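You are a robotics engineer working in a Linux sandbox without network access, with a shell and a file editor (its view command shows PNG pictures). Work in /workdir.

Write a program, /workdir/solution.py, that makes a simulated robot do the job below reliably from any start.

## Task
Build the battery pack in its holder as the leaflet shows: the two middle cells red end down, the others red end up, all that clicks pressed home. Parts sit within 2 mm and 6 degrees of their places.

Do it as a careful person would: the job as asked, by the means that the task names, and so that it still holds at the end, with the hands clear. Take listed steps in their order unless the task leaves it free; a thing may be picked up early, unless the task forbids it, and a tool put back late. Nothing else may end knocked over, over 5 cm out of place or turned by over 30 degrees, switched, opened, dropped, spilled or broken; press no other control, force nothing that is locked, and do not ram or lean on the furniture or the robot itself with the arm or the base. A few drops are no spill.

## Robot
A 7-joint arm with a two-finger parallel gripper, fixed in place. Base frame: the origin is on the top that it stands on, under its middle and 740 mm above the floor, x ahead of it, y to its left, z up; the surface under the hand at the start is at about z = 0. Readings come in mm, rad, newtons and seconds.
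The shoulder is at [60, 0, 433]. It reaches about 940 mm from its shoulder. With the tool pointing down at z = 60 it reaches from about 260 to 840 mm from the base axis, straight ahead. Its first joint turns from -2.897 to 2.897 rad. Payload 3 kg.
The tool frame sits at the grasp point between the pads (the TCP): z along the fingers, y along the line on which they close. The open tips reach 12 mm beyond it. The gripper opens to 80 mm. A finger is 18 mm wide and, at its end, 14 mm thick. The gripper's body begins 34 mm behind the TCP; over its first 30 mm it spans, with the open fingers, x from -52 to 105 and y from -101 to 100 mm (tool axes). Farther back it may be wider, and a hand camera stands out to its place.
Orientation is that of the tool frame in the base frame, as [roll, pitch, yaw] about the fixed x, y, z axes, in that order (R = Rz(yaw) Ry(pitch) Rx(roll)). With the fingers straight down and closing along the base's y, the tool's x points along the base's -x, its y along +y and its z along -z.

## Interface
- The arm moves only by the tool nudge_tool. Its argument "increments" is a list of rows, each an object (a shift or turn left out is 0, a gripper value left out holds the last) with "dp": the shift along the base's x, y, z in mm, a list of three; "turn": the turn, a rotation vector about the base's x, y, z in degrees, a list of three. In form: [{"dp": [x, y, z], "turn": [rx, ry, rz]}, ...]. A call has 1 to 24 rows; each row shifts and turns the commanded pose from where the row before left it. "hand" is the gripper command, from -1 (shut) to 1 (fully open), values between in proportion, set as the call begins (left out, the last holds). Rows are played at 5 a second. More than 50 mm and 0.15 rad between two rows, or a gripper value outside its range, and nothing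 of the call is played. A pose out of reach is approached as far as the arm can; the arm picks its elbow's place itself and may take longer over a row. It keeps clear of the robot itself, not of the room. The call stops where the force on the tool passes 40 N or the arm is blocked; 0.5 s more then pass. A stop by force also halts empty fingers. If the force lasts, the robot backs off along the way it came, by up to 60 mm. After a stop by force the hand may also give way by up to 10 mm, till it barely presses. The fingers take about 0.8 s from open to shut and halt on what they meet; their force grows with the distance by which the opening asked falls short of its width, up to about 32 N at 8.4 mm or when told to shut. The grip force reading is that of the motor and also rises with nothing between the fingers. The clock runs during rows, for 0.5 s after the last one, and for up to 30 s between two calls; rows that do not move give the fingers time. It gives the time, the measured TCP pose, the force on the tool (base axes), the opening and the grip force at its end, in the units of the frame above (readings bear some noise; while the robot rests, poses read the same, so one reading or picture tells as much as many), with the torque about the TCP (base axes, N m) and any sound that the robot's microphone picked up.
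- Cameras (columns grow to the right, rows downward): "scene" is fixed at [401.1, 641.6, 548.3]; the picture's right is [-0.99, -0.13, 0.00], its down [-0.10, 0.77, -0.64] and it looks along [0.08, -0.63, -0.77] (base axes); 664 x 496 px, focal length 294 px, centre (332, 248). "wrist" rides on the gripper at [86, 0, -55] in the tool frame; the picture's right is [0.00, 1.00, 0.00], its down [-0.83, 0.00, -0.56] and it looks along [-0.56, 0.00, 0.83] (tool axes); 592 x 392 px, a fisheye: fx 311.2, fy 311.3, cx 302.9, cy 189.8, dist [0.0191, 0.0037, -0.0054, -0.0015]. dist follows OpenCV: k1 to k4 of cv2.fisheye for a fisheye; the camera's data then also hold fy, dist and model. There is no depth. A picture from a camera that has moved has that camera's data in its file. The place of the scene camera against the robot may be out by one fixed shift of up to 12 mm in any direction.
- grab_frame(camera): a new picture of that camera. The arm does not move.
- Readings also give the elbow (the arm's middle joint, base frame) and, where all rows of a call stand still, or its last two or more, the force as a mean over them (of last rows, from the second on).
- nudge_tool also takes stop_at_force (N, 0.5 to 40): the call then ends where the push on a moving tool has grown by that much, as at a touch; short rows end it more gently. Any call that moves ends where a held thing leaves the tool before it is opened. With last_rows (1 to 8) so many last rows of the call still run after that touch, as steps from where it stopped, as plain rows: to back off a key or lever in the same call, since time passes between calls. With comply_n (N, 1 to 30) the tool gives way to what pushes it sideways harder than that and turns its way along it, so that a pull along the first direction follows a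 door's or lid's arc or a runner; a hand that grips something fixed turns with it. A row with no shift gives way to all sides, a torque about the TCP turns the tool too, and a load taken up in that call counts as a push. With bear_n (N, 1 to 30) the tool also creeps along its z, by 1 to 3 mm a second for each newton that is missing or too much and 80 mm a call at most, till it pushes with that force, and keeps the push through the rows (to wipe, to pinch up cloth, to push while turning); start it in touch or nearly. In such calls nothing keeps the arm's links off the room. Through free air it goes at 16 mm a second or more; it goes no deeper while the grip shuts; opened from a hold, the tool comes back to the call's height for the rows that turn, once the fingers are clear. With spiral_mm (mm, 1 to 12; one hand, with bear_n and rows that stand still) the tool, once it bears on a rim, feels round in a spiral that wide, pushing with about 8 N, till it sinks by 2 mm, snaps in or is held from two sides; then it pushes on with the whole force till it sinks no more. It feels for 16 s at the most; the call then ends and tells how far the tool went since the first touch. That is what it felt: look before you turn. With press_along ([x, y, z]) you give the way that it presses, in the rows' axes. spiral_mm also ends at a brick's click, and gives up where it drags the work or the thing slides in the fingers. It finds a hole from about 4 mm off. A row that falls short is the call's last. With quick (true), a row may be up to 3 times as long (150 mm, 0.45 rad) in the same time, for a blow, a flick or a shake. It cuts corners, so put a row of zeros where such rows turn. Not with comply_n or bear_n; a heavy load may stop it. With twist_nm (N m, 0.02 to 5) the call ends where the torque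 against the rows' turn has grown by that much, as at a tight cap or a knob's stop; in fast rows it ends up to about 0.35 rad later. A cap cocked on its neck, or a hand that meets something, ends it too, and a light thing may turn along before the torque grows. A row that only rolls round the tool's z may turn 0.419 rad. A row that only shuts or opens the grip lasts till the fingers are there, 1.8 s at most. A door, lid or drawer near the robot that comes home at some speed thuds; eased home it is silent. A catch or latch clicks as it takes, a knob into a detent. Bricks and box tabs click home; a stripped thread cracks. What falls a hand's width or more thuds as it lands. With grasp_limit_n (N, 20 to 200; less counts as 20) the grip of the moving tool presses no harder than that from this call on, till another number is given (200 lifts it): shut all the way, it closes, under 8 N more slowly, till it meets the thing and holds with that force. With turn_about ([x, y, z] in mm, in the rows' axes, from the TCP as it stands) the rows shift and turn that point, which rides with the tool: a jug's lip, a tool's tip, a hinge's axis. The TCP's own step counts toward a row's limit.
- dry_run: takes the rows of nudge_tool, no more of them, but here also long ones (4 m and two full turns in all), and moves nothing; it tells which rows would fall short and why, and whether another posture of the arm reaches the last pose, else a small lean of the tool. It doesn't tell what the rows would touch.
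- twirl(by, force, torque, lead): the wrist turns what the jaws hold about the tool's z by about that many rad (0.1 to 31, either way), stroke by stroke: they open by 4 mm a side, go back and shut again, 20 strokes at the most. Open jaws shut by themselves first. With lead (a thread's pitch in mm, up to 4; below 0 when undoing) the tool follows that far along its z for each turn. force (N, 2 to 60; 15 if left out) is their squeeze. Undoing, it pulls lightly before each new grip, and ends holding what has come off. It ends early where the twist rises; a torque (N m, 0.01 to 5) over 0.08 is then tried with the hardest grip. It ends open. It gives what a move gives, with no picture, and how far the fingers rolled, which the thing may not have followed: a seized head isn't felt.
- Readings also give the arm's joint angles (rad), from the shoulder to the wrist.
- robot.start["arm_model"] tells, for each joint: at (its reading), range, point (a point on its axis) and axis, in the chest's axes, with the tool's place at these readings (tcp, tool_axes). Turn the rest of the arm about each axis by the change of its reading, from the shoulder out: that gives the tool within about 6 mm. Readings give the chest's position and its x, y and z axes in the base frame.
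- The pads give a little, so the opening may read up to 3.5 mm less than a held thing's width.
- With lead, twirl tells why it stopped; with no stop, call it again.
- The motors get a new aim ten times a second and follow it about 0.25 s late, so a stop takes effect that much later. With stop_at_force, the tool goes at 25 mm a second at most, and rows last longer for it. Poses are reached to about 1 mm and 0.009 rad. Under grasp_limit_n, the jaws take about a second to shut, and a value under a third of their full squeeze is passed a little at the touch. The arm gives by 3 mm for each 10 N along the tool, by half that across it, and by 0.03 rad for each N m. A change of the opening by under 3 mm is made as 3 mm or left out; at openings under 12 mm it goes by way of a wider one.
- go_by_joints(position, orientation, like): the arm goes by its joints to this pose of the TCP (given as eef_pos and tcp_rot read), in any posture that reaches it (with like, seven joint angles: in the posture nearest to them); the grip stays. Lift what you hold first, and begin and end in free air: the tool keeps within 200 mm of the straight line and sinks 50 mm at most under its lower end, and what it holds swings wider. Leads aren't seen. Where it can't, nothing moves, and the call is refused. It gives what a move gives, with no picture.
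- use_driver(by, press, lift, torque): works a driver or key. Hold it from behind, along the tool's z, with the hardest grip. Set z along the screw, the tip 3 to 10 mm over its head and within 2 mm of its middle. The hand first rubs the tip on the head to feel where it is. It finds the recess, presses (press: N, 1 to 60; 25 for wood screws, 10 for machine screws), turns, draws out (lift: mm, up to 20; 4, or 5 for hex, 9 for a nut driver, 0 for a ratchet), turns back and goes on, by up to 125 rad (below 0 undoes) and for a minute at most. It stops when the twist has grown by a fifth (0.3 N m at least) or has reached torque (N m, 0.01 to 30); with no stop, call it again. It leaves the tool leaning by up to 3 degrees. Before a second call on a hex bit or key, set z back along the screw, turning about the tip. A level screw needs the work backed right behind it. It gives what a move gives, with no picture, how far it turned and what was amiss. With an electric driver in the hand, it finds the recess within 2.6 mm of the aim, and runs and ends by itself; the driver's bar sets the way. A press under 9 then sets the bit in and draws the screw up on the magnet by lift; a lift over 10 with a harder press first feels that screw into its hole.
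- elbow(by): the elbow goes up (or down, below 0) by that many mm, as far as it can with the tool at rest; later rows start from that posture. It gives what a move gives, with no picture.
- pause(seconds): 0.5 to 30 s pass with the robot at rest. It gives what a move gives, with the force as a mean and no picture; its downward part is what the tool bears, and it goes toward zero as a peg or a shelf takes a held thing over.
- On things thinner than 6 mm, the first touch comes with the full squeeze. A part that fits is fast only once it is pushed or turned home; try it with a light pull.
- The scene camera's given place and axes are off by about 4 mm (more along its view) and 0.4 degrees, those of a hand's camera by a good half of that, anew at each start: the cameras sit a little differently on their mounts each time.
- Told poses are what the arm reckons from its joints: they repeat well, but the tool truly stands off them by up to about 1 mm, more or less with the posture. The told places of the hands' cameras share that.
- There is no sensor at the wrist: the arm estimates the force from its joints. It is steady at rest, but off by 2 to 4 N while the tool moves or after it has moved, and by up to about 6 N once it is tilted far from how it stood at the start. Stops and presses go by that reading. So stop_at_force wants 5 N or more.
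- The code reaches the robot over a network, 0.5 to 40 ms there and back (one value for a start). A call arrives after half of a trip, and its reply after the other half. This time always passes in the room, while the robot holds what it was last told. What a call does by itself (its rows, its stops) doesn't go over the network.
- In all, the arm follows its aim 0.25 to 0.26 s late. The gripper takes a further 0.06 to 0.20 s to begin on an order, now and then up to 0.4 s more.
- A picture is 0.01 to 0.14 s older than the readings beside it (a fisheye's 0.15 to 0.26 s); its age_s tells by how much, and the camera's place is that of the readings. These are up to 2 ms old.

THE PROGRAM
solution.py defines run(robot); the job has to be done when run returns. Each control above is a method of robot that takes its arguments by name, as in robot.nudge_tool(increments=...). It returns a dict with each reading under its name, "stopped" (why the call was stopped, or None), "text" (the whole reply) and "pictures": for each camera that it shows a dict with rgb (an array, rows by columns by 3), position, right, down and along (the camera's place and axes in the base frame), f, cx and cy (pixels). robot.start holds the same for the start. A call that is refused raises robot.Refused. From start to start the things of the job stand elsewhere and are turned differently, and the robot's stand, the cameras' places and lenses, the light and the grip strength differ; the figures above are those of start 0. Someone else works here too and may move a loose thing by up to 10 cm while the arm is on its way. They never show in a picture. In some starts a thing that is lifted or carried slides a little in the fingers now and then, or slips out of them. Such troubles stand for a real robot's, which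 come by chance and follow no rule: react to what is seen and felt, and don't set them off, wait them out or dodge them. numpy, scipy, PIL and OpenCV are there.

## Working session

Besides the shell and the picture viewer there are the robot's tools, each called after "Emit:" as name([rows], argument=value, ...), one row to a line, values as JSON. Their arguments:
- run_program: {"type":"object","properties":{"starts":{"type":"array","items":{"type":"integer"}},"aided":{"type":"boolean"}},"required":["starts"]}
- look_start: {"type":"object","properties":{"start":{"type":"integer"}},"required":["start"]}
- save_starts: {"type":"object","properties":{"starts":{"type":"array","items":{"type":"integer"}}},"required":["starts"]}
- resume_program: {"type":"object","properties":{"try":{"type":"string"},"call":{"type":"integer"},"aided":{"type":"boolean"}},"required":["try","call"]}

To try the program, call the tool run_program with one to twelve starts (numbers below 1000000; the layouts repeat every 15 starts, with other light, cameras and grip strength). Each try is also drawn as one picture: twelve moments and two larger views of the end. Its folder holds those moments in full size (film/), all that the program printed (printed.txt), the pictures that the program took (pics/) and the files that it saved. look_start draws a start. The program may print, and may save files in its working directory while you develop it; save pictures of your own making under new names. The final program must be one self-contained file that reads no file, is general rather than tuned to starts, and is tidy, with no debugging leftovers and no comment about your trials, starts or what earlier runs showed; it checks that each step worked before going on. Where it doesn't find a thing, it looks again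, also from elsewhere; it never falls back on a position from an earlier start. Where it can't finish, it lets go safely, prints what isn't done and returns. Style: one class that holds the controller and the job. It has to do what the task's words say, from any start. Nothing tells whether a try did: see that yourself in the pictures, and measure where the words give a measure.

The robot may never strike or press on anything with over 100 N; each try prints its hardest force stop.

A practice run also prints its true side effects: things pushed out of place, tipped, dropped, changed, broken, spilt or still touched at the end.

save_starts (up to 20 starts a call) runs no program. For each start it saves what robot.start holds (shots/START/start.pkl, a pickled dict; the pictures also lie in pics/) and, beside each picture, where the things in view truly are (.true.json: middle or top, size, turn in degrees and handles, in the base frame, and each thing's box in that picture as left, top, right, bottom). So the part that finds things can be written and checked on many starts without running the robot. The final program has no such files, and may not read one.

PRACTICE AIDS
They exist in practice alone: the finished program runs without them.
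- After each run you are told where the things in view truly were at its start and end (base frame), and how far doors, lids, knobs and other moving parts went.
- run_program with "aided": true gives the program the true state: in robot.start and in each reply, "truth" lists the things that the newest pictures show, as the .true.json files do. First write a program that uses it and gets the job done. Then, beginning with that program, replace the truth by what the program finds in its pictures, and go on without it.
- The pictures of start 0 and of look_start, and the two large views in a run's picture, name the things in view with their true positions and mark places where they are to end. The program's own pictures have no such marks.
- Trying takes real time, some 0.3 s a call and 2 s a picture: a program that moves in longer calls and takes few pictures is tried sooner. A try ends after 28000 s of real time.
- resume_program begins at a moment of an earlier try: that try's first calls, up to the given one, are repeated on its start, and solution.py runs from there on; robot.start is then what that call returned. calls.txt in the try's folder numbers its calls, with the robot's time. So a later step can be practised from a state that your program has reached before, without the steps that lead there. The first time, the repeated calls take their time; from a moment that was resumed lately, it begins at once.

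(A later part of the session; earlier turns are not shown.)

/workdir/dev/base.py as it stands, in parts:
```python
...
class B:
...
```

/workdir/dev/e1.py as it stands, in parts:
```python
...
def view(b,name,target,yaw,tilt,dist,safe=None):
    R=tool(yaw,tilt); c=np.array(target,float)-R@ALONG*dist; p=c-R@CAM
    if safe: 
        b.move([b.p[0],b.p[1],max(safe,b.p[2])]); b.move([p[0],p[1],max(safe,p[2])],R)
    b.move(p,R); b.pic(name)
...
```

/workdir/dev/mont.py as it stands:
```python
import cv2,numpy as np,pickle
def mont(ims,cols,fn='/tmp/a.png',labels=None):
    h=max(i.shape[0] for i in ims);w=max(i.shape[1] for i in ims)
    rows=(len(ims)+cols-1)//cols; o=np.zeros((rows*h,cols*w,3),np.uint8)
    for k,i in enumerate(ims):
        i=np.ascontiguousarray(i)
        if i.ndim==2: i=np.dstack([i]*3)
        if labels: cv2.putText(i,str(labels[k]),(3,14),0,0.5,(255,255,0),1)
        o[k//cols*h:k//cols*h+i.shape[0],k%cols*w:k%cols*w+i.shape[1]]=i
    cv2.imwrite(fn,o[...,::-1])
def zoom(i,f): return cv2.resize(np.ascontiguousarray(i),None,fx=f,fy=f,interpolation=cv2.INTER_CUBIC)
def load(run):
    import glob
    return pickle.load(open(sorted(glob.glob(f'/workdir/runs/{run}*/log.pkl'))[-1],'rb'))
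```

View /tmp/a.png

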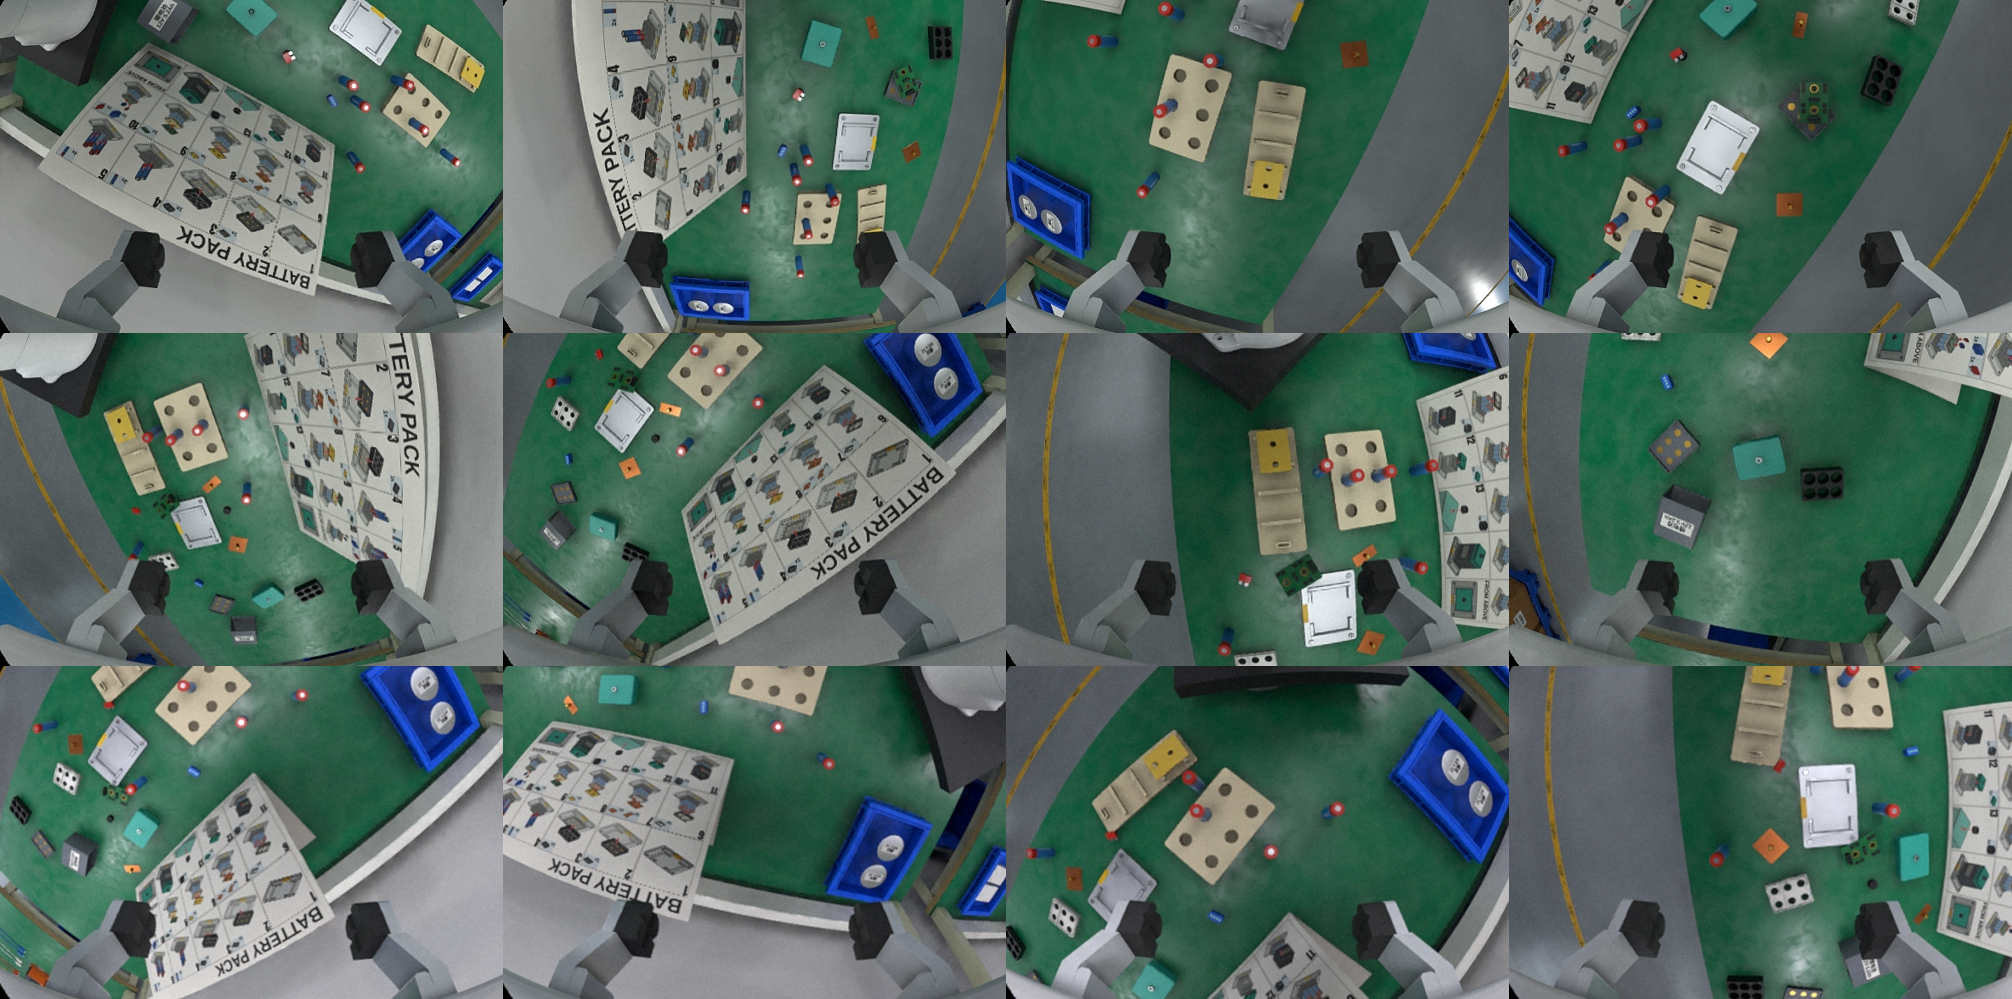

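```bash
mkdir -p /workdir/src; cd /workdir; cat > src/10_geometry.py <<'E'


# ---------------------------------------------------------------- geometry

def turn(axis, degrees):
    return Rotation.from_rotvec(np.radians(degrees) * np.asarray(axis, float)).as_matrix()


def pose(R=np.eye(3), p=(0, 0, 0)):
    T = np.eye(4)
    T[:3, :3], T[:3, 3] = R, p
    return T


def apply(T, points):
    return np.asarray(points, float) @ T[:3, :3].T + T[:3, 3]


def shifted(T, by):
    return pose(T[:3, :3], T[:3, 3] + by)


def nudged(T, step, about):
    """T shifted by step[:3] and turned by the rotation vector step[3:] about a point."""
    R = Rotation.from_rotvec(step[3:]).as_matrix()
    return pose(R @ T[:3, :3], R @ (T[:3, 3] - about) + about + step[:3])


def rotvec(R):
    return Rotation.from_matrix(R).as_rotvec()


def angle(A, B):
    """Degrees between the orientations of two poses."""
    return np.degrees(np.arccos(np.clip((np.sum(A[:3, :3] * B[:3, :3]) - 1) / 2, -1, 1)))


def unit(v):
    return v / (norm(v, axis=-1, keepdims=True) + 1e-12)


def grid(*axes):
    return np.stack(np.meshgrid(*axes, indexing="ij"), -1).reshape(-1, len(axes)).astype(float)


def outline(x, y, w, h, r, step):
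    """Points round a rounded rectangle, and the outward normals there."""
    points, normals = [], []
    for k, (sx, sy) in enumerate([(1, 1), (-1, 1), (-1, -1), (1, -1)]):
        corner = np.array([x + sx * (w / 2 - r), y + sy * (h / 2 - r)])
        count = int(round(r * np.pi / 2 / step))
        for a in (k + (np.arange(count) + .5) / max(count, 1)) * np.pi / 2:
            normals.append([np.cos(a), np.sin(a)])
            points.append(corner + r * np.array(normals[-1]))
        a, length = (k + 1) * np.pi / 2, (h if k % 2 else w) - 2 * r
        n, count = np.array([np.cos(a), np.sin(a)]), int(round(length / step))
        for s in (np.arange(count) + .5) / max(count, 1) * length:
            normals.append(n)
            points.append(corner + r * n + s * np.array([-n[1], n[0]]))
    return np.reshape(points, (-1, 2)), np.reshape(normals, (-1, 2))


def make_shape(slabs):
    """A body made of slabs (colour, x, y, width, depth, corner radius, bottom, top).

    A slab of colour None is a hole in the last solid slab before it."""
    size = np.array([s[1:] for s in slabs], float)
    solid = np.array([s[0] is not None for s in slabs])
    owner = np.maximum.accumulate(np.where(solid, np.arange(len(slabs)), 0))
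    x, y, w, h, r, z0, z1 = size.T
    reach = (size[:, :2] @ FACETS[:-2, :2].T + r[:, None]
             + np.c_[w / 2 - r, h / 2 - r] @ abs(FACETS[:-2, :2]).T)
    low, high = np.c_[x - w / 2, y - h / 2, z0][solid].min(0), np.c_[x + w / 2, y + h / 2, z1][solid].max(0)
    step = np.clip(norm(high - low) / 60, .8, 8)
    rims = []
    for i, s in enumerate(size):
        points, normals = outline(*s[:5], step)
        for z in s[5:] if s[6] - s[5] > .3 else s[6:]:
            ones = np.ones((len(points), 1))
            rims.append(np.hstack([points, z * ones, -normals[:, 1:], normals[:, :1], 0 * ones, i * ones]))
    shape = SimpleNamespace(
        size=size, solid=solid, owner=owner, planes=np.c_[reach, z1, -z0].astype("f"), step=step,
        colour=np.array([COLOURS.index(slabs[i][0]) for i in owner]), rims=np.vstack(rims),
        low=low, high=high, middle=(low + high) / 2, radius=norm(high - low) / 2, templates={})
    skin = []
    for s in size[solid]:
        gap = max(2.5, 2 * step)
        points = outline(*s[:5], min(gap, s[4] + 1))[0] if s[4] > 2 else outline(*s[:4], 0, gap)[0]
        corners = s[:2] + grid([-1, 1], [-1, 1]) * (s[2:4] / 2 - .3 * s[4])
        face = s[:2] + grid(*[np.linspace(-1, 1, int(d / gap / 2) + 2) * (d / 2 - .3 * s[4]) for d in s[2:4]])
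        for z in np.linspace(s[5], s[6], int((s[6] - s[5]) / gap / 2) + 2):
            ring = np.vstack([points, corners] + [face] * (z in s[5:]))
            skin.append(np.c_[ring, np.full(len(ring), z)])
    skin = np.vstack(skin)
    shape.skin = skin[abs(distance(shape, skin)) < .35]
    return shape


def distance(shape, points):
    """Signed distance of points, given in the shape's frame, from the shape."""
    x, y, w, h, r, z0, z1 = shape.size.T
    p = points[..., None]
    a, b = abs(p[..., 0, :] - x) - w / 2 + r, abs(p[..., 1, :] - y) - h / 2 + r
    side = np.hypot(np.maximum(a, 0), np.maximum(b, 0)) + np.minimum(np.maximum(a, b), 0) - r
    level = np.maximum(z0 - p[..., 2, :], p[..., 2, :] - z1)
    d = np.hypot(np.maximum(side, 0), np.maximum(level, 0)) + np.minimum(np.maximum(side, level), 0)
    for i in np.flatnonzero(~shape.solid):
        d[..., shape.owner[i]] = np.maximum(d[..., shape.owner[i]], -d[..., i])
    return d[..., shape.solid].min(-1)


def cast(shape, T, origin, rays):
    """Where unit rays first meet a shape at pose T: distance (inf if nowhere), slab and facet."""
    origin, rays = (origin - T[:3, 3]) @ T[:3, :3], rays @ T[:3, :3]
    depth, slab, facet = np.full(len(rays), np.inf), np.zeros(len(rays), int), np.zeros(len(rays), int)
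    near = np.flatnonzero(norm(np.cross(shape.middle - origin, rays), axis=1) < shape.radius)
    if not len(near):
        return depth, slab, facet
    rate = (rays[near] @ FACETS.T + 1e-9).astype("f")[:, None]
    t = (shape.planes - (FACETS @ origin).astype("f")) / rate
    entering, leaving = np.where(rate < 0, t, -1e9), np.where(rate > 0, t, 1e9)
    t_in, t_out = entering.max(2), leaving.min(2)
    hit = np.where(shape.solid, t_in, t_out)
    good = (t_in < t_out) & (hit > 0) & (hit >= t_in[:, shape.owner]) & (hit < t_out[:, shape.owner])
    for i in np.flatnonzero(~shape.solid):
        good &= ~((shape.owner == shape.owner[i]) & (hit > t_in[:, i, None]) & (hit < t_out[:, i, None]))
    hit = np.where(good, hit, np.inf)
    rows, first = np.arange(len(near)), hit.argmin(1)
    depth[near], slab[near] = hit[rows, first], first
    facet[near] = np.where(shape.solid[first], entering[rows, first].argmax(1),
                           OPPOSITE[leaving[rows, first].argmin(1)])
    return depth, slab, facet
E
cat > src/00_head.py <<'E'
"""Builds the battery pack in its holder. Lengths are in mm, poses are 4 x 4 matrices."""
from types import SimpleNamespace

import cv2
import numpy as np
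from numpy.linalg import inv, norm
from scipy.spatial.transform import Rotation

X, Y, Z = np.eye(3)
FACETS = np.array([[np.cos(a), np.sin(a), 0] for a in np.arange(24) * np.pi / 12] + [Z, -Z])
OPPOSITE = (FACETS @ FACETS.T).argmin(1)
COLOURS = "bench black slate metal white wood red blue copper gold yellow teal pcb".split()
E
cat > dev/models0.py <<'E'
CELLS=[(x,y) for x in (-22,0,22) for y in (-12.5,12.5)]
def disc(c,x,y,d,z0,z1): return (c,x,y,d,d,d/2,z0,z1)
# parametric models for measuring: name -> (params, builder)
M={}
M['holder']=(dict(w=124,h=88,t=10,mw=32,my=36,xi=38,xo=44,yi=29,yo=35,gx=18,rt=16,sx=54,sy=35,sd=9,st=11.5),lambda p:[
 ('metal',0,0,p.w,p.h,4,0,p.t),('yellow',0,-(p.my+p.h/2+.2)/2,p.mw,p.h/2+.2-p.my,0,2,p.t+.2)]+
 [('metal',s*(p.xi+p.xo)/2,0,p.xo-p.xi,2*p.yo,0,p.t,p.rt) for s in(-1,1)]+
 [('metal',s*(p.xi+p.gx)/2,u*(p.yi+p.yo)/2,p.xi-p.gx,p.yo-p.yi,0,p.t,p.rt) for s in(-1,1) for u in(-1,1)]+
 [disc('metal',s*p.sx,u*p.sy,p.sd,p.t,p.st) for s in(-1,1) for u in(-1,1)])
M['foot']=(dict(w=74,h=56,t=11,wi=69,hi=51,fl=3,d=11,px=22,py=12.5),lambda p:[('slate',0,0,p.w,p.h,2.5,0,p.t),(None,0,0,p.wi,p.hi,.5,p.fl,20)]+[disc('gold',x*p.px,y*p.py,p.d,p.fl,p.fl+.2) for x in(-1,0,1) for y in(-1,1)])
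M['lower']=(dict(w=68,h=50,t=20,d=19.4,px=22,py=12.5),lambda p:[('black',0,0,p.w,p.h,2,0,p.t)]+[disc(None,x*p.px,y*p.py,p.d,-.01,p.t+.01) for x in(-1,0,1) for y in(-1,1)])
M['cell']=(dict(d=18.4,t=65,b=53,k=8),lambda p:[disc('blue',0,0,p.d,0,p.b),disc('red',0,0,p.d,p.b,p.t),disc('metal',0,0,p.k,p.t,p.t+.2)])
M['upper']=(dict(w=68,h=50,t=14,wi=64,hi=46,fl=11,d=12.3,rx=11,rw=2,px=22,py=12.5,sk=9),lambda p:[('white',0,0,p.w,p.h,2,0,p.t),(None,(-p.wi/2+p.rx-p.rw/2)/2,0,p.wi/2+p.rx-p.rw/2,p.hi,.3,p.fl,p.t+.01),(None,(p.wi/2+p.rx+p.rw/2)/2,0,p.wi/2-p.rx-p.rw/2,p.hi,.3,p.fl,p.t+.01)]+[disc(None,x*p.px,y*p.py,p.d,p.sk-.01,p.fl+.01) for x in(-1,0,1) for y in(-1,1)]+[disc(None,x*p.px,y*p.py,19,-.01,p.sk) for x in(-1,0,1) for y in(-1,1)])
bus=lambda p:[('copper',0,0,p.w,p.h,1.5,0,p.t),disc('gold',0,0,p.d,p.t,p.z)]
M['wide']=(dict(w=40,h=43,t=1.5,d=8,z=16),bus); M['narrow']=(dict(w=18,h=43,t=1.5,d=8,z=16),bus)
M['insul']=(dict(w=66,h=48,t=3,d=9,a=-11,b=22),lambda p:[('yellow',0,0,p.w,p.h,2,0,p.t)]+[disc(None,x,0,p.d,-.01,p.t+.01) for x in(p.a,p.b)])
M['board']=(dict(t=1.6,a=-11,b=22,do=13.4,di=9,c0=-12.6,c1=-3.5,c2=19,c3=27.3,cy=16.3,cw=7,ch=6,ct=3,sx=-25,sw=8.4,sh=22.4,st=10,iw=3,ih=16.5,hx=6,hw=4,hh=16,ht=7.6),lambda p:[('pcb',0,0,62,44,1.5,0,p.t)]+[disc(None,x,0,p.di,-.01,p.t+.01) for x in(p.a,p.b)]+
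 [s for x in(p.a,p.b) for s in(disc('gold',x,0,p.do,p.t,p.t+.2),disc(None,x,0,p.di,p.t-.01,p.t+.21))]+[('black',x,u*p.cy,p.cw,p.ch,0,p.t,p.ct) for x in(p.c0,p.c1,p.c2,p.c3) for u in(-1,1)]+
 [('black',p.hx,0,p.hw,p.hh,.3,p.t,p.ht),('black',p.sx,0,p.sw,p.sh,3,p.t,p.st),(None,p.sx,0,p.iw,p.ih,.3,p.t-.01,p.st+.01)])
M['fuse']=(dict(w=5,h=19,t=18,b=6.5,bw=.8,bh=5.4,by=4.7),lambda p:[('red',0,0,p.w,p.h,.5,p.b,p.t)]+[('metal',0,s*p.by,p.bw,p.bh,0,0,p.b) for s in(-1,1)])
M['ind']=(dict(w=12,h=23,t=14,l=3,s=5),lambda p:[('blue',0,0,p.w,p.h,3,0,p.t)]+[('white',0,k*p.s,p.l,p.l,0,p.t,p.t+.2) for k in(-1.5,-.5,.5,1.5)])
M['sleeve']=(dict(w=74,h=56,t=73,k=2,lw=50,l0=25,l1=49),lambda p:[('slate',0,0,p.w,p.h,2,0,p.t),(None,0,0,p.w-2*p.k,p.h-2*p.k,.5,-.01,p.t+.01),('white',0,-p.h/2-.1,p.lw,.2,0,p.l0,p.l1)])
M['lid']=(dict(w=74,h=56,t=26,d=9,di=5,z=32),lambda p:[('teal',0,0,p.w,p.h,5,0,p.t),disc('metal',0,0,p.d,p.t,p.z),disc(None,0,0,p.di,p.t-.01,p.z+.01)])
M['cap']=(dict(d=16,t=11),lambda p:[disc('black',0,0,p.d,0,p.t)])
M['rack']=(dict(w=152,h=100,t=16,d=19.6,px=48,py=26),lambda p:[('wood',0,0,p.w,p.h,5,0,p.t)]+[disc(None,x*p.px,y*p.py,p.d,4,p.t+.01) for x in(-1,0,1) for y in(-1,1)])
M['tray']=(dict(w=204,h=73,t=6,a=-76,b=-33,c=5,d=53,e=89,rh=60,rt=16,st=13),lambda p:[('wood',0,0,p.w,p.h,5,0,p.t)]+[('wood',x,0,6,p.rh,0,p.t,p.rt) for x in(p.a,p.b,p.c,p.d)]+[('wood',p.e,0,9,23,3,p.t,p.st)])
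E
cat > src/30_vision.py <<'E'


# ---------------------------------------------------------------- vision

def project(view, points):
    """Pixels of points in the fisheye picture."""
    d = (points - view.T[:3, 3].astype(points.dtype)) @ view.T[:3, :3].astype(points.dtype)
    r = np.hypot(d[..., 0], d[..., 1]) + 1e-6
    t = np.minimum(np.arctan2(r, d[..., 2]), 1.3)
    s, (a, b, c, e) = t * t, view.dist
    return d[..., :2] * (t * (1 + s * (a + s * (b + s * (c + s * e)))) / r)[..., None] * view.f + view.c


def rays_of(view, pixels):
    """Unit rays, in the base frame, through pixels."""
    m = (pixels - view.c) / view.f
    r, (a, b, c, e) = norm(m, axis=-1, keepdims=True) + 1e-9, view.dist
    t = r
    for _ in range(3):
        t = r / (1 + t ** 2 * (a + t ** 2 * (b + t ** 2 * (c + t ** 2 * e))))
    return np.concatenate([m / r * np.sin(t), np.cos(t)], -1) @ view.T[:3, :3].T


def lookup(image, pixels):
    """The image's values at the nearest pixels; its border stands for all outside."""
    return image[np.clip(pixels[..., 1] + .5, 0, image.shape[0] - 1).astype(np.int32),
                 np.clip(pixels[..., 0] + .5, 0, image.shape[1] - 1).astype(np.int32)]


def model_edges(shape, T, view, others):
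    """The edges of a shape that show in a view, with the colours expected on their two sides."""
    eye = apply(inv(T), view.T[:3, 3])
    points = [shape.rims]
    for i, (x, y, w, h, r, z0, z1) in enumerate(shape.size):
        heights = np.arange(z0 + shape.step / 2, z1, shape.step)
        if z1 - z0 > 2:
            corners = np.array([x, y]) + grid([-1, 1], [-1, 1]) * [w / 2 - r, h / 2 - r]
            back = eye[:2] - corners
            towards, spread = np.arctan2(back[:, 1], back[:, 0]), np.arccos(np.minimum(r / norm(back, axis=1), 1))
            for sign in (-1, 1):
                n = np.c_[np.cos(towards + sign * spread), np.sin(towards + sign * spread)]
                k = (n * (corners - [x, y])).sum(1).argmax()
                points.append([[*(corners[k] + r * n[k]), z, 0, 0, 1, i] for z in heights])
    local = np.vstack([p for p in points if len(p)])
    where, along = apply(T, local[:, :3]), local[:, 3:6] @ T[:3, :3].T
    pixel = project(view, where)
    tangent = project(view, where + .5 * along) - pixel
    reach = norm(where - view.T[:3, 3], axis=1)
    keep = lookup(view.clear, pixel) & (norm(tangent, axis=1) > 40 / reach)
    local, where, pixel, tangent, reach = (a[keep] for a in (local, where, pixel, unit(tangent), reach))
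    normal = tangent[:, ::-1] * [1, -1]
    offset = normal * np.clip(.35 * view.f[0] / reach, .3, 1)[:, None]
    rays = rays_of(view, np.vstack([pixel - offset, pixel + offset]))
    depth, slab, facet = (a.reshape(2, -1) for a in cast(shape, T, view.T[:3, 3], rays))
    colour = np.where(np.isfinite(depth), shape.colour[slab], -1)
    keep = (abs(depth - reach).min(0) < 2) & (depth.min(0) > reach - 2.5)
    for other, at in others:
        behind, slab, _ = (a.reshape(2, -1) for a in cast(other, at, view.T[:3, 3], rays))
        keep &= behind.min(0) > reach - 3
        colour = np.where(behind < depth, other.colour[slab], colour)
    far = np.minimum(depth, 1e4)
    crease = (abs(far[0] - far[1]) > 4) | ((FACETS[facet[0]] * FACETS[facet[1]]).sum(1) < .5)
    plain = colour[0] == colour[1]
    keep &= ~plain | crease
    return SimpleNamespace(local=local[keep], where=where[keep], pixel=pixel[keep], normal=normal[keep],
                           colour=colour[:, keep], plain=plain[keep])


def find_edges(shape, T, view, others, span):
    """Model edges with the picture's edge strength up to span pixels to either side of each."""
    e = model_edges(shape, T, view, others)
    if len(e.pixel) < 8:
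        return None
    offsets = np.arange(-span - 2, span + 2.1, .5)
    line = e.pixel[:, None] + offsets[:, None] * e.normal[:, None]
    aside = (e.normal[:, ::-1] * [1, -1])[:, None]
    profile = sum(cv2.remap(view.rgb, (line + k * aside).astype("f"), None, cv2.INTER_CUBIC,
                            borderMode=cv2.BORDER_REPLICATE) for k in (-1, 0, 1)) / 3
    slope = profile[:, 5:-3] + profile[:, 6:-2] - profile[:, 3:-5] - profile[:, 2:-6]
    slope /= 2 * np.sqrt(profile[:, 4:-4].max(2, keepdims=True).clip(0) / 128 + .1)
    e.offsets, e.slope = offsets[4:-4], norm(slope - .4 * slope.mean(2, keepdims=True), axis=2)
    e.strength = e.slope / (e.slope + 14)
    if view.tint is not None:
        tint = lookup(view.tint, line)
        first, second = (LIKENESS[tint, c[:, None]] for c in e.colour)
        change = (first[:, :-8] - first[:, 8:] + second[:, 8:] - second[:, :-8]) / (e.colour >= 0).sum(0)[:, None]
        e.strength *= np.where(e.plain[:, None], 1, np.clip(.55 + change, .15, 1))
    peak = np.zeros(e.slope.shape, bool)
    peak[:, 1:-1] = (e.slope[:, 1:-1] >= e.slope[:, :-2]) & (e.slope[:, 1:-1] > e.slope[:, 2:])
    e.strength *= peak & lookup(view.clear, line[:, 4:-4])
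    before, after = np.roll(e.slope, 1, 1), np.roll(e.slope, -1, 1)
    e.place = e.offsets + .25 * np.clip((after - before) / (2 * e.slope - before - after + 1e-6), -1, 1)
    e.gain = np.stack([((project(view, e.where + .1 * a) - e.pixel) * e.normal).sum(1) * 10 for a in (X, Y, Z)], 1)
    return e


def match_edges(e, expected, spread):
    """For each model edge, the offset of the likeliest picture edge and the weight to give it."""
    liking = e.strength * np.exp(-.5 * ((e.place - expected[:, None]) / spread) ** 2)
    rows, best = np.arange(len(liking)), liking.argmax(1)
    return e.place[rows, best], liking[rows, best] * e.strength[rows, best] * np.where(e.plain, .2, 1)
E
cat > dev/measure.py <<'E'
import sys; sys.path.insert(0,'/workdir/dev')
from mont import *
for f in ('src/00_head.py','src/10_geometry.py','src/30_vision.py','dev/models0.py'): exec(open('/workdir/'+f).read())
np.set_printoptions(precision=2,suppress=True,linewidth=200)
def mkview(l):
    P=l['pic']; clear=np.zeros((392,592),bool); clear[3:-3,3:-3]=True
    clear[262:,:215]=False; clear[262:,385:]=False; clear[372:]=False
    T=pose(Rotation.from_matrix(np.c_[P['right'],P['down'],P['along']]).as_matrix(),P['position'])
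    return SimpleNamespace(T=T,T0=T,rgb=P['rgb'].astype('f'),raw=P['rgb'],f=np.array([P['f'],P['fy']],'f'),c=np.array([P['cx'],P['cy']],'f'),dist=[float(k) for k in P['dist']],clear=clear,tint=None)
def draw(view,shape,T,z=2,r=None,others=()):
    e=model_edges(shape,T,view,others); c=project(view,apply(T,shape.middle)); r=r or int(shape.radius*311/norm(apply(T,shape.middle)-view.T[:3,3]))+6
    z=z if z>10 else z*2*r; k=z/(2*r)
    im=cv2.warpAffine(view.raw,np.array([[k,0,-k*(c[0]-r)],[0,k,-k*(c[1]-r)]]),(int(z),int(z)),flags=cv2.INTER_CUBIC); im=(255*(im/255.)**.7).astype('uint8')
    for p,pl in zip(e.pixel,e.plain): cv2.circle(im,tuple(((p-c+r)*k*16).astype(int)),8,(255,255,0) if pl else (255,0,255),-1,cv2.LINE_AA,4)
    return im
def bundle(objs,views,par,free_dims,spans,cam=np.zeros(6)):
    """objs: list of dict(name,T,views idx,flat); per-view position slack"""
    names=sorted({o['name'] for o in objs}); keys=[(n,k) for n in names for k in par[n] if free_dims(n,k)]
    n0=6+6*len(objs); n1=n0+len(keys); N=n1+3*len(views); slack=np.zeros((len(views),3))
    for span in spans:
        for v,s in zip(views,slack): v.T=shifted(v.T0@pose(Rotation.from_rotvec(cam[3:]).as_matrix(),cam[:3]),s)
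        sh={n:make_shape(M[n][1](SimpleNamespace(**par[n]))) for n in names}
        dsz={(n,k):(np.array([s[1:] for s in M[n][1](SimpleNamespace(**{**par[n],k:par[n][k]+1}))],float)-sh[n].size) for n,k in keys}
        terms=[]
        for i,o in enumerate(objs):
            s=sh[o['name']]
            for j in o['views']:
                v=views[j]; e=find_edges(s,o['T'],v,[(sh[p['name']],p['T']) for p in objs if p is not o and p['name']!='tray' and norm(p['T'][:3,3]-o['T'][:3,3])<110],span)
                if e is None: continue
                J=np.zeros((len(e.gain),N)); R=v.T[:3,:3]
                J[:,:3]=-e.gain@R; J[:,3:6]=-np.cross(e.where-v.T[:3,3],e.gain)@R
                J[:,6+6*i:9+6*i]=e.gain; J[:,9+6*i:12+6*i]=np.cross(e.where-o['T'][:3,3],e.gain); J[:,n1+3*j:n1+3*j+3]=-e.gain
                sl=e.local[:,6].astype(int); S=s.size[sl]; g=e.gain@o['T'][:3,:3]
                for m,(n,k) in enumerate(keys):
                    if n!=o['name']: continue
                    D=dsz[n,k][sl]; rel=(e.local[:,:2]-S[:,:2])/(S[:,2:4]/2); f=((e.local[:,2]-S[:,5])/(S[:,6]-S[:,5]))
                    J[:,n0+m]=((D[:,:2]+rel*D[:,2:4]/2)*g[:,:2]).sum(1)+(D[:,5]*(1-f)+D[:,6]*f)*g[:,2]
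                terms.append((e,J))
        W=np.zeros(N); x0=np.zeros(N); W[:3]=1/3**2; W[3:6]=1/.005**2; x0[:6]=-cam
        for i,o in enumerate(objs):
            W[6+6*i:12+6*i]=[.01,.01,.01,1,1,1]
            if o.get('z') is not None:
                W[8+6*i]=100; x0[8+6*i]=o['z']-o['T'][2,3]; W[9+6*i:11+6*i]=1e6; x0[9+6*i:11+6*i]=np.cross(o['T'][:3,:3]@o.get('up',Z),Z)[:2]
        W[n0:n1]=1; W[n1:]=1/.5**2; x0[n1:]=-slack.ravel(); x=np.zeros(N)
        for sp in np.geomspace(max(span/2,1),max(.7,span/6),5):
            H=np.diag(W); b=W*x0; rs=[]
            for e,J in terms:
                r,w=match_edges(e,J@x,sp); w=w/sp**2*2; H+=J.T@(J*w[:,None]); b+=J.T@(w*r); rs.append((w,(r-J@x)))
            x=np.linalg.solve(H,b)
        cam=cam+x[:6]; slack+=x[n1:].reshape(-1,3)
        for i,o in enumerate(objs): o['T']=nudged(o['T'],x[6+6*i:12+6*i],o['T'][:3,3])
        for m,(n,k) in enumerate(keys): par[n][k]+=x[n0+m]
    w=np.concatenate([a for a,b in rs]); r=np.concatenate([b for a,b in rs])
    print('rms',np.sqrt((w*r*r).sum()/w.sum()),'cam',cam[:3],np.degrees(cam[3:]),'slack',slack.std(0))
    return cam,{n:make_shape(M[n][1](SimpleNamespace(**par[n]))) for n in names}
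def flat(x,y,yaw,z=0): return pose(turn(Z,yaw),[x,y,z])
if __name__=='__main__':
    L=load('008'); views=[mkview(l) for l in L]; par={n:dict(M[n][0]) for n in M}
    I=dict(foot=flat(680,-171,169),lower=flat(413,-155,-54),upper=flat(283,95,139),narrow=flat(539,-88,18),board=flat(464,-357,16),cell=flat(581,-196,0),ind=flat(658,-553,179),insul=flat(815,-352,135,16),wide=flat(231,-140,-46))
    def loc(c,u,v): return np.array(c)+turn(Z,-45)[:2,:2]@[u,v]
    I['holder']=flat(*loc((527,-236),9.7,-13.7),135); I['lid']=flat(*loc((444,-1),14.5,-17.5),-45+107.5); I['rack']=flat(*loc((623,-420),9,-17),-45); I['tray']=flat(*loc((727,-261),73,-4),135)
    v=[views[i] for i,l in enumerate(L) if l['name']=='cap'][0]
    def dark(v):
        m=(cv2.blur(v.raw,(5,5)).astype(int)@[1,-1,0]>-8)[110:262,200:400]; n,lab,st,ce=cv2.connectedComponentsWithStats(m.astype('uint8')); k=1+st[1:,4].argmax(); r=rays_of(v,ce[k]+[200,110]); return v.T[:3,3]+r*(6-v.T[2,3])/r[2]
    c=dark(v); print(c); I['cap']=flat(c[0],c[1],0)
    objs=[]
    for n,T in I.items():
        objs.append(dict(name=n,T=T,z=T[2,3] if n!='insul' else None,views=[j for j,v in enumerate(views) if norm(v.T[:3,3]-T[:3,3])<250 and lookup(v.clear,project(v,T[:3,3]))]))
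    for n,R,c,m in (('sleeve',turn(Z,155)@turn(X,-90),(272,-58,28),36.5),('fuse',turn(Z,113)@turn(Y,90),(468,-226,13),9)):
        T=pose(R,np.array(c)-R@[0,0,m]); objs.append(dict(name=n,T=T,views=[j for j,v in enumerate(views) if norm(v.T[:3,3]-T[:3,3])<250 and lookup(v.clear,project(v,T[:3,3]))]))
    cam,sh=bundle([o for o in objs if o['name'] in('foot','lower','narrow','board','cell','upper')],views,par,lambda n,k:0,[10,6,4])
    sh={n:make_shape(M[n][1](SimpleNamespace(**par[n]))) for n in M}
    mont([draw(views[min(o['views'],key=lambda j:norm(views[j].T[:3,3]-o['T'][:3,3]))],sh[o['name']],o['T'],330) for o in objs],6)
    pickle.dump((objs,cam),open('/tmp/m1.pkl','wb'))
E
time python3 dev/measure.py
```

```text
[ 576.61 -142.74    6.  ]
rms 0.47068196758054176 cam [0.94 0.38 1.12] [ 0.    0.05 -0.15] slack [0.93 0.76 0.72]
real	0m4.771s
user	0m6.428s
sys	0m0.397s
```

View /tmp/a.png

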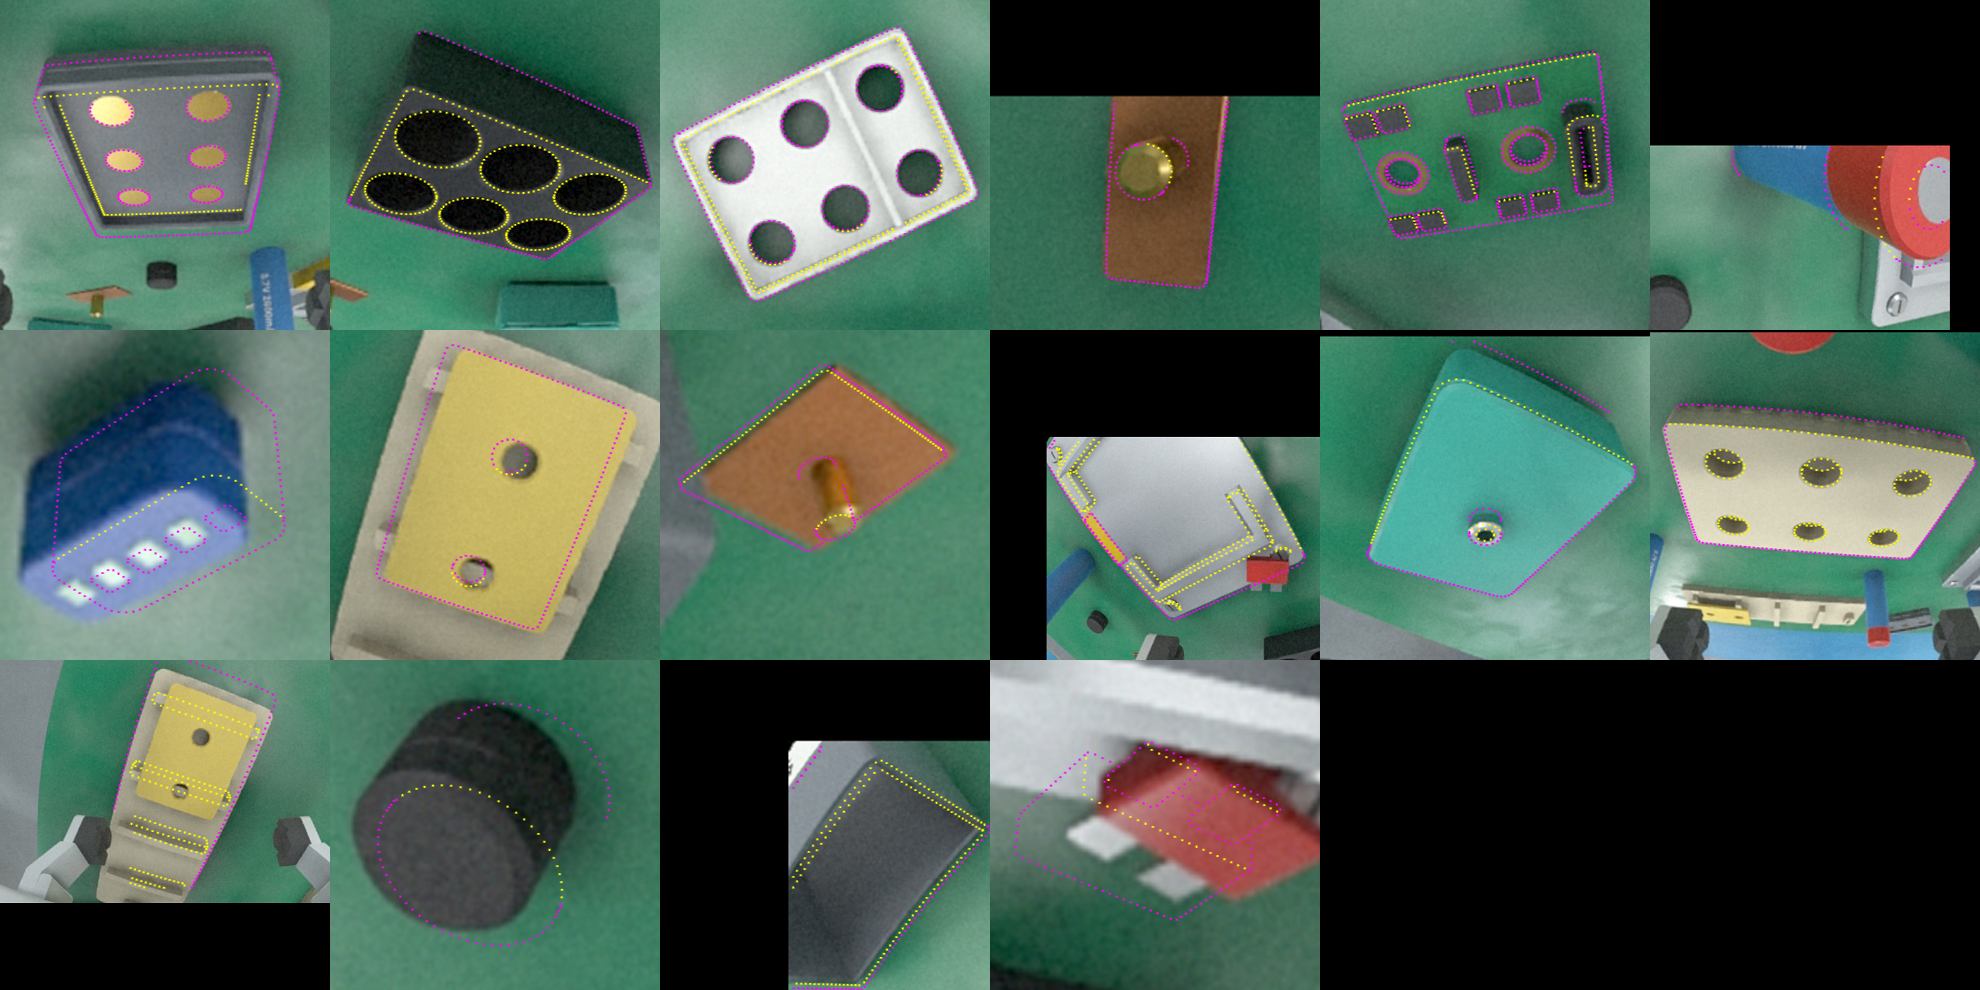

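```bash
cd /workdir; python3 - <<'E'
s=open('src/30_vision.py').read()
s=s.replace("""    keep = (abs(depth - reach).min(0) < 2) & (depth.min(0) > reach - 2.5)
""","""    slack = np.where(local[:, 5] > 0, 5, 2.2)
    keep = (abs(depth - reach).min(0) < slack) & (depth.min(0) > reach - slack)
""")
open('src/30_vision.py','w').write(s)
s=open('dev/models0.py').read()
s=s.replace("p.fl,20)","p.fl,p.t+.01)")
open('dev/models0.py','w').write(s)
s=open('dev/measure.py').read()
s=s.replace("turn(Z,113)@turn(Y,90)","turn(Z,113)@turn(Y,-90)").replace("loc((727,-261),73,-4)","loc((727,-261),68,-4)").replace("M['tray']","M['tray']")
s=s[:s.index("    cam,sh=bundle(")]+'''    for o in objs:
        o['views']=[j for j in o['views'] if abs(project(views[j],apply(o['T'],[0,0,5]))-[303,190]).max()<170]
    cam,sh=bundle([o for o in objs if o['name'] in('lower','narrow','board','cell','upper')],views,par,lambda n,k:0,[10,6,4])
    cam,sh=bundle(objs,views,par,lambda n,k:0,[12,10,6],cam)
    fixed=lambda n,k:(n in('lower','upper','insul','sleeve') and k in 'wh') or (n,k) in(('cell','t'),('sleeve','t'),('upper','sk'),('fuse','bw'))
    cam,sh=bundle(objs,views,par,lambda n,k:not fixed(n,k),[6,6,4,4,3,3],cam)
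    for n in par: print(n,{k:round(float(v),2) for k,v in par[n].items()})
    for o in objs: print(o['name'],len(o['views']),apply(o['T'],sh[o['name']].middle),end='; ')
    mont([draw(views[min(o['views'],key=lambda j:norm(views[j].T[:3,3]-o['T'][:3,3])+.5*norm(project(views[j],o['T'][:3,3])-[303,190]))],sh[o['name']],o['T'],330) for o in objs],6)
    pickle.dump((objs,cam,par),open('/tmp/m1.pkl','wb'))
'''
open('dev/measure.py','w').write(s)
s=open('dev/models0.py').read()
s=s.replace("w=204,h=73,t=6,a=-76,b=-33,c=5,d=53,e=89","w=194,h=73,t=6,a=-81,b=-38,c=0,d=48,e=84")
open('dev/models0.py','w').write(s)
E
time python3 dev/measure.py
```

```text
[ 576.61 -142.74    6.  ]
rms 0.43149666963427985 cam [0.83 0.55 1.24] [ 0.06  0.08 -0.1 ] slack [0.59 0.46 0.53]
rms 0.5404896641074577 cam [1.04 0.53 1.46] [ 0.07  0.08 -0.14] slack [0.73 0.62 0.62]
rms 0.33674192711409984 cam [1.05 0.15 2.48] [ 0.05  0.08 -0.18] slack [0.55 0.45 0.59]
holder {'w': 124.15, 'h': 88.3, 't': 9.45, 'mw': 32.05, 'my': 36.07, 'xi': 37.44, 'xo': 43.56, 'yi': 28.78, 'yo': 34.47, 'gx': 17.41, 'rt': 16.64, 'sx': 53.1, 'sy': 34.09, 'sd': 8.63, 'st': 10.81}
foot {'w': 74.25, 'h': 56.14, 't': 10.04, 'wi': 68.84, 'hi': 50.73, 'fl': 5.29, 'd': 11.13, 'px': 21.86, 'py': 12.33}
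lower {'w': 68.0, 'h': 50.0, 't': 18.64, 'd': 18.6, 'px': 21.73, 'py': 12.3}
cell {'d': 18.3, 't': 65.0, 'b': 52.08, 'k': 8.1}
upper {'w': 68.0, 'h': 50.0, 't': 10.27, 'wi': 64.34, 'hi': 45.64, 'fl': 9.09, 'd': 12.27, 'rx': 11.0, 'rw': 2.0, 'px': 21.79, 'py': 12.32, 'sk': 9.0}
wide {'w': 40.58, 'h': 43.63, 't': -1.21, 'd': 5.63, 'z': 14.07}
narrow {'w': 18.56, 'h': 43.25, 't': 0.05, 'd': 7.7, 'z': 13.43}
insul {'w': 66.0, 'h': 48.0, 't': 1.9, 'd': 8.92, 'a': -10.86, 'b': 21.3}
board {'t': 1.64, 'a': -10.44, 'b': 21.88, 'do': 13.2, 'di': 8.82, 'c0': -12.22, 'c1': -3.2, 'c2': 18.86, 'c3': 26.81, 'cy': 15.99, 'cw': 6.91, 'ch': 5.84, 'ct': 3.31, 'sx': -24.62, 'sw': 6.15, 'sh': 21.02, 'st': 9.41, 'iw': 0.04, 'ih': 17.64, 'hx': 5.89, 'hw': 4.33, 'hh': 15.84, 'ht': 6.88}
fuse {'w': 4.7, 'h': 18.98, 't': 18.05, 'b': 6.27, 'bw': 0.8, 'bh': 5.47, 'by': 4.83}
ind {'w': 11.79, 'h': 22.71, 't': 14.3, 'l': 3.06, 's': 4.83}
sleeve {'w': 74.0, 'h': 56.0, 't': 73.0, 'k': 2.0, 'lw': 54.6, 'l0': 22.9, 'l1': 47.35}
lid {'w': 74.82, 'h': 56.58, 't': 22.18, 'd': 8.68, 'di': 5.03, 'z': 28.17}
cap {'d': 15.75, 't': 9.38}
rack {'w': 152.93, 'h': 100.7, 't': 14.86, 'd': 19.33, 'px': 48.1, 'py': 26.02}
tray {'w': 196.13, 'h': 72.23, 't': 7.45, 'a': -82.35, 'b': -36.26, 'c': 3.92, 'd': 49.93, 'e': 83.98, 'rh': 59.77, 'rt': 15.56, 'st': 15.37}
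foot 16 [ 678.91 -173.33    5.01]; lower 12 [ 411.17 -156.96    9.1 ]; upper 1 [281.65  93.42   5.17]; narrow 21 [537.77 -89.52   6.72]; board 7 [ 462.33 -359.37    4.69]; cell 22 [ 579.28 -198.08   32.25]; ind 3 [ 655.73 -555.94    7.4 ]; insul 2 [ 814.15 -353.98   18.13]; wide 2 [ 229.69 -142.3     6.43]; holder 18 [ 525.26 -253.26    8.2 ]; lid 10 [441.86 -21.1   14.9 ]; rack 8 [ 616.7  -437.67    7.27]; tray 9 [ 772.58 -312.23    7.95]; cap 23 [ 578.24 -143.48    4.34]; sleeve 2 [270.92 -59.44  26.69]; fuse 18 [ 465.7  -228.     12.14]; 
real	0m19.322s
user	0m29.721s
sys	0m0.431s
```

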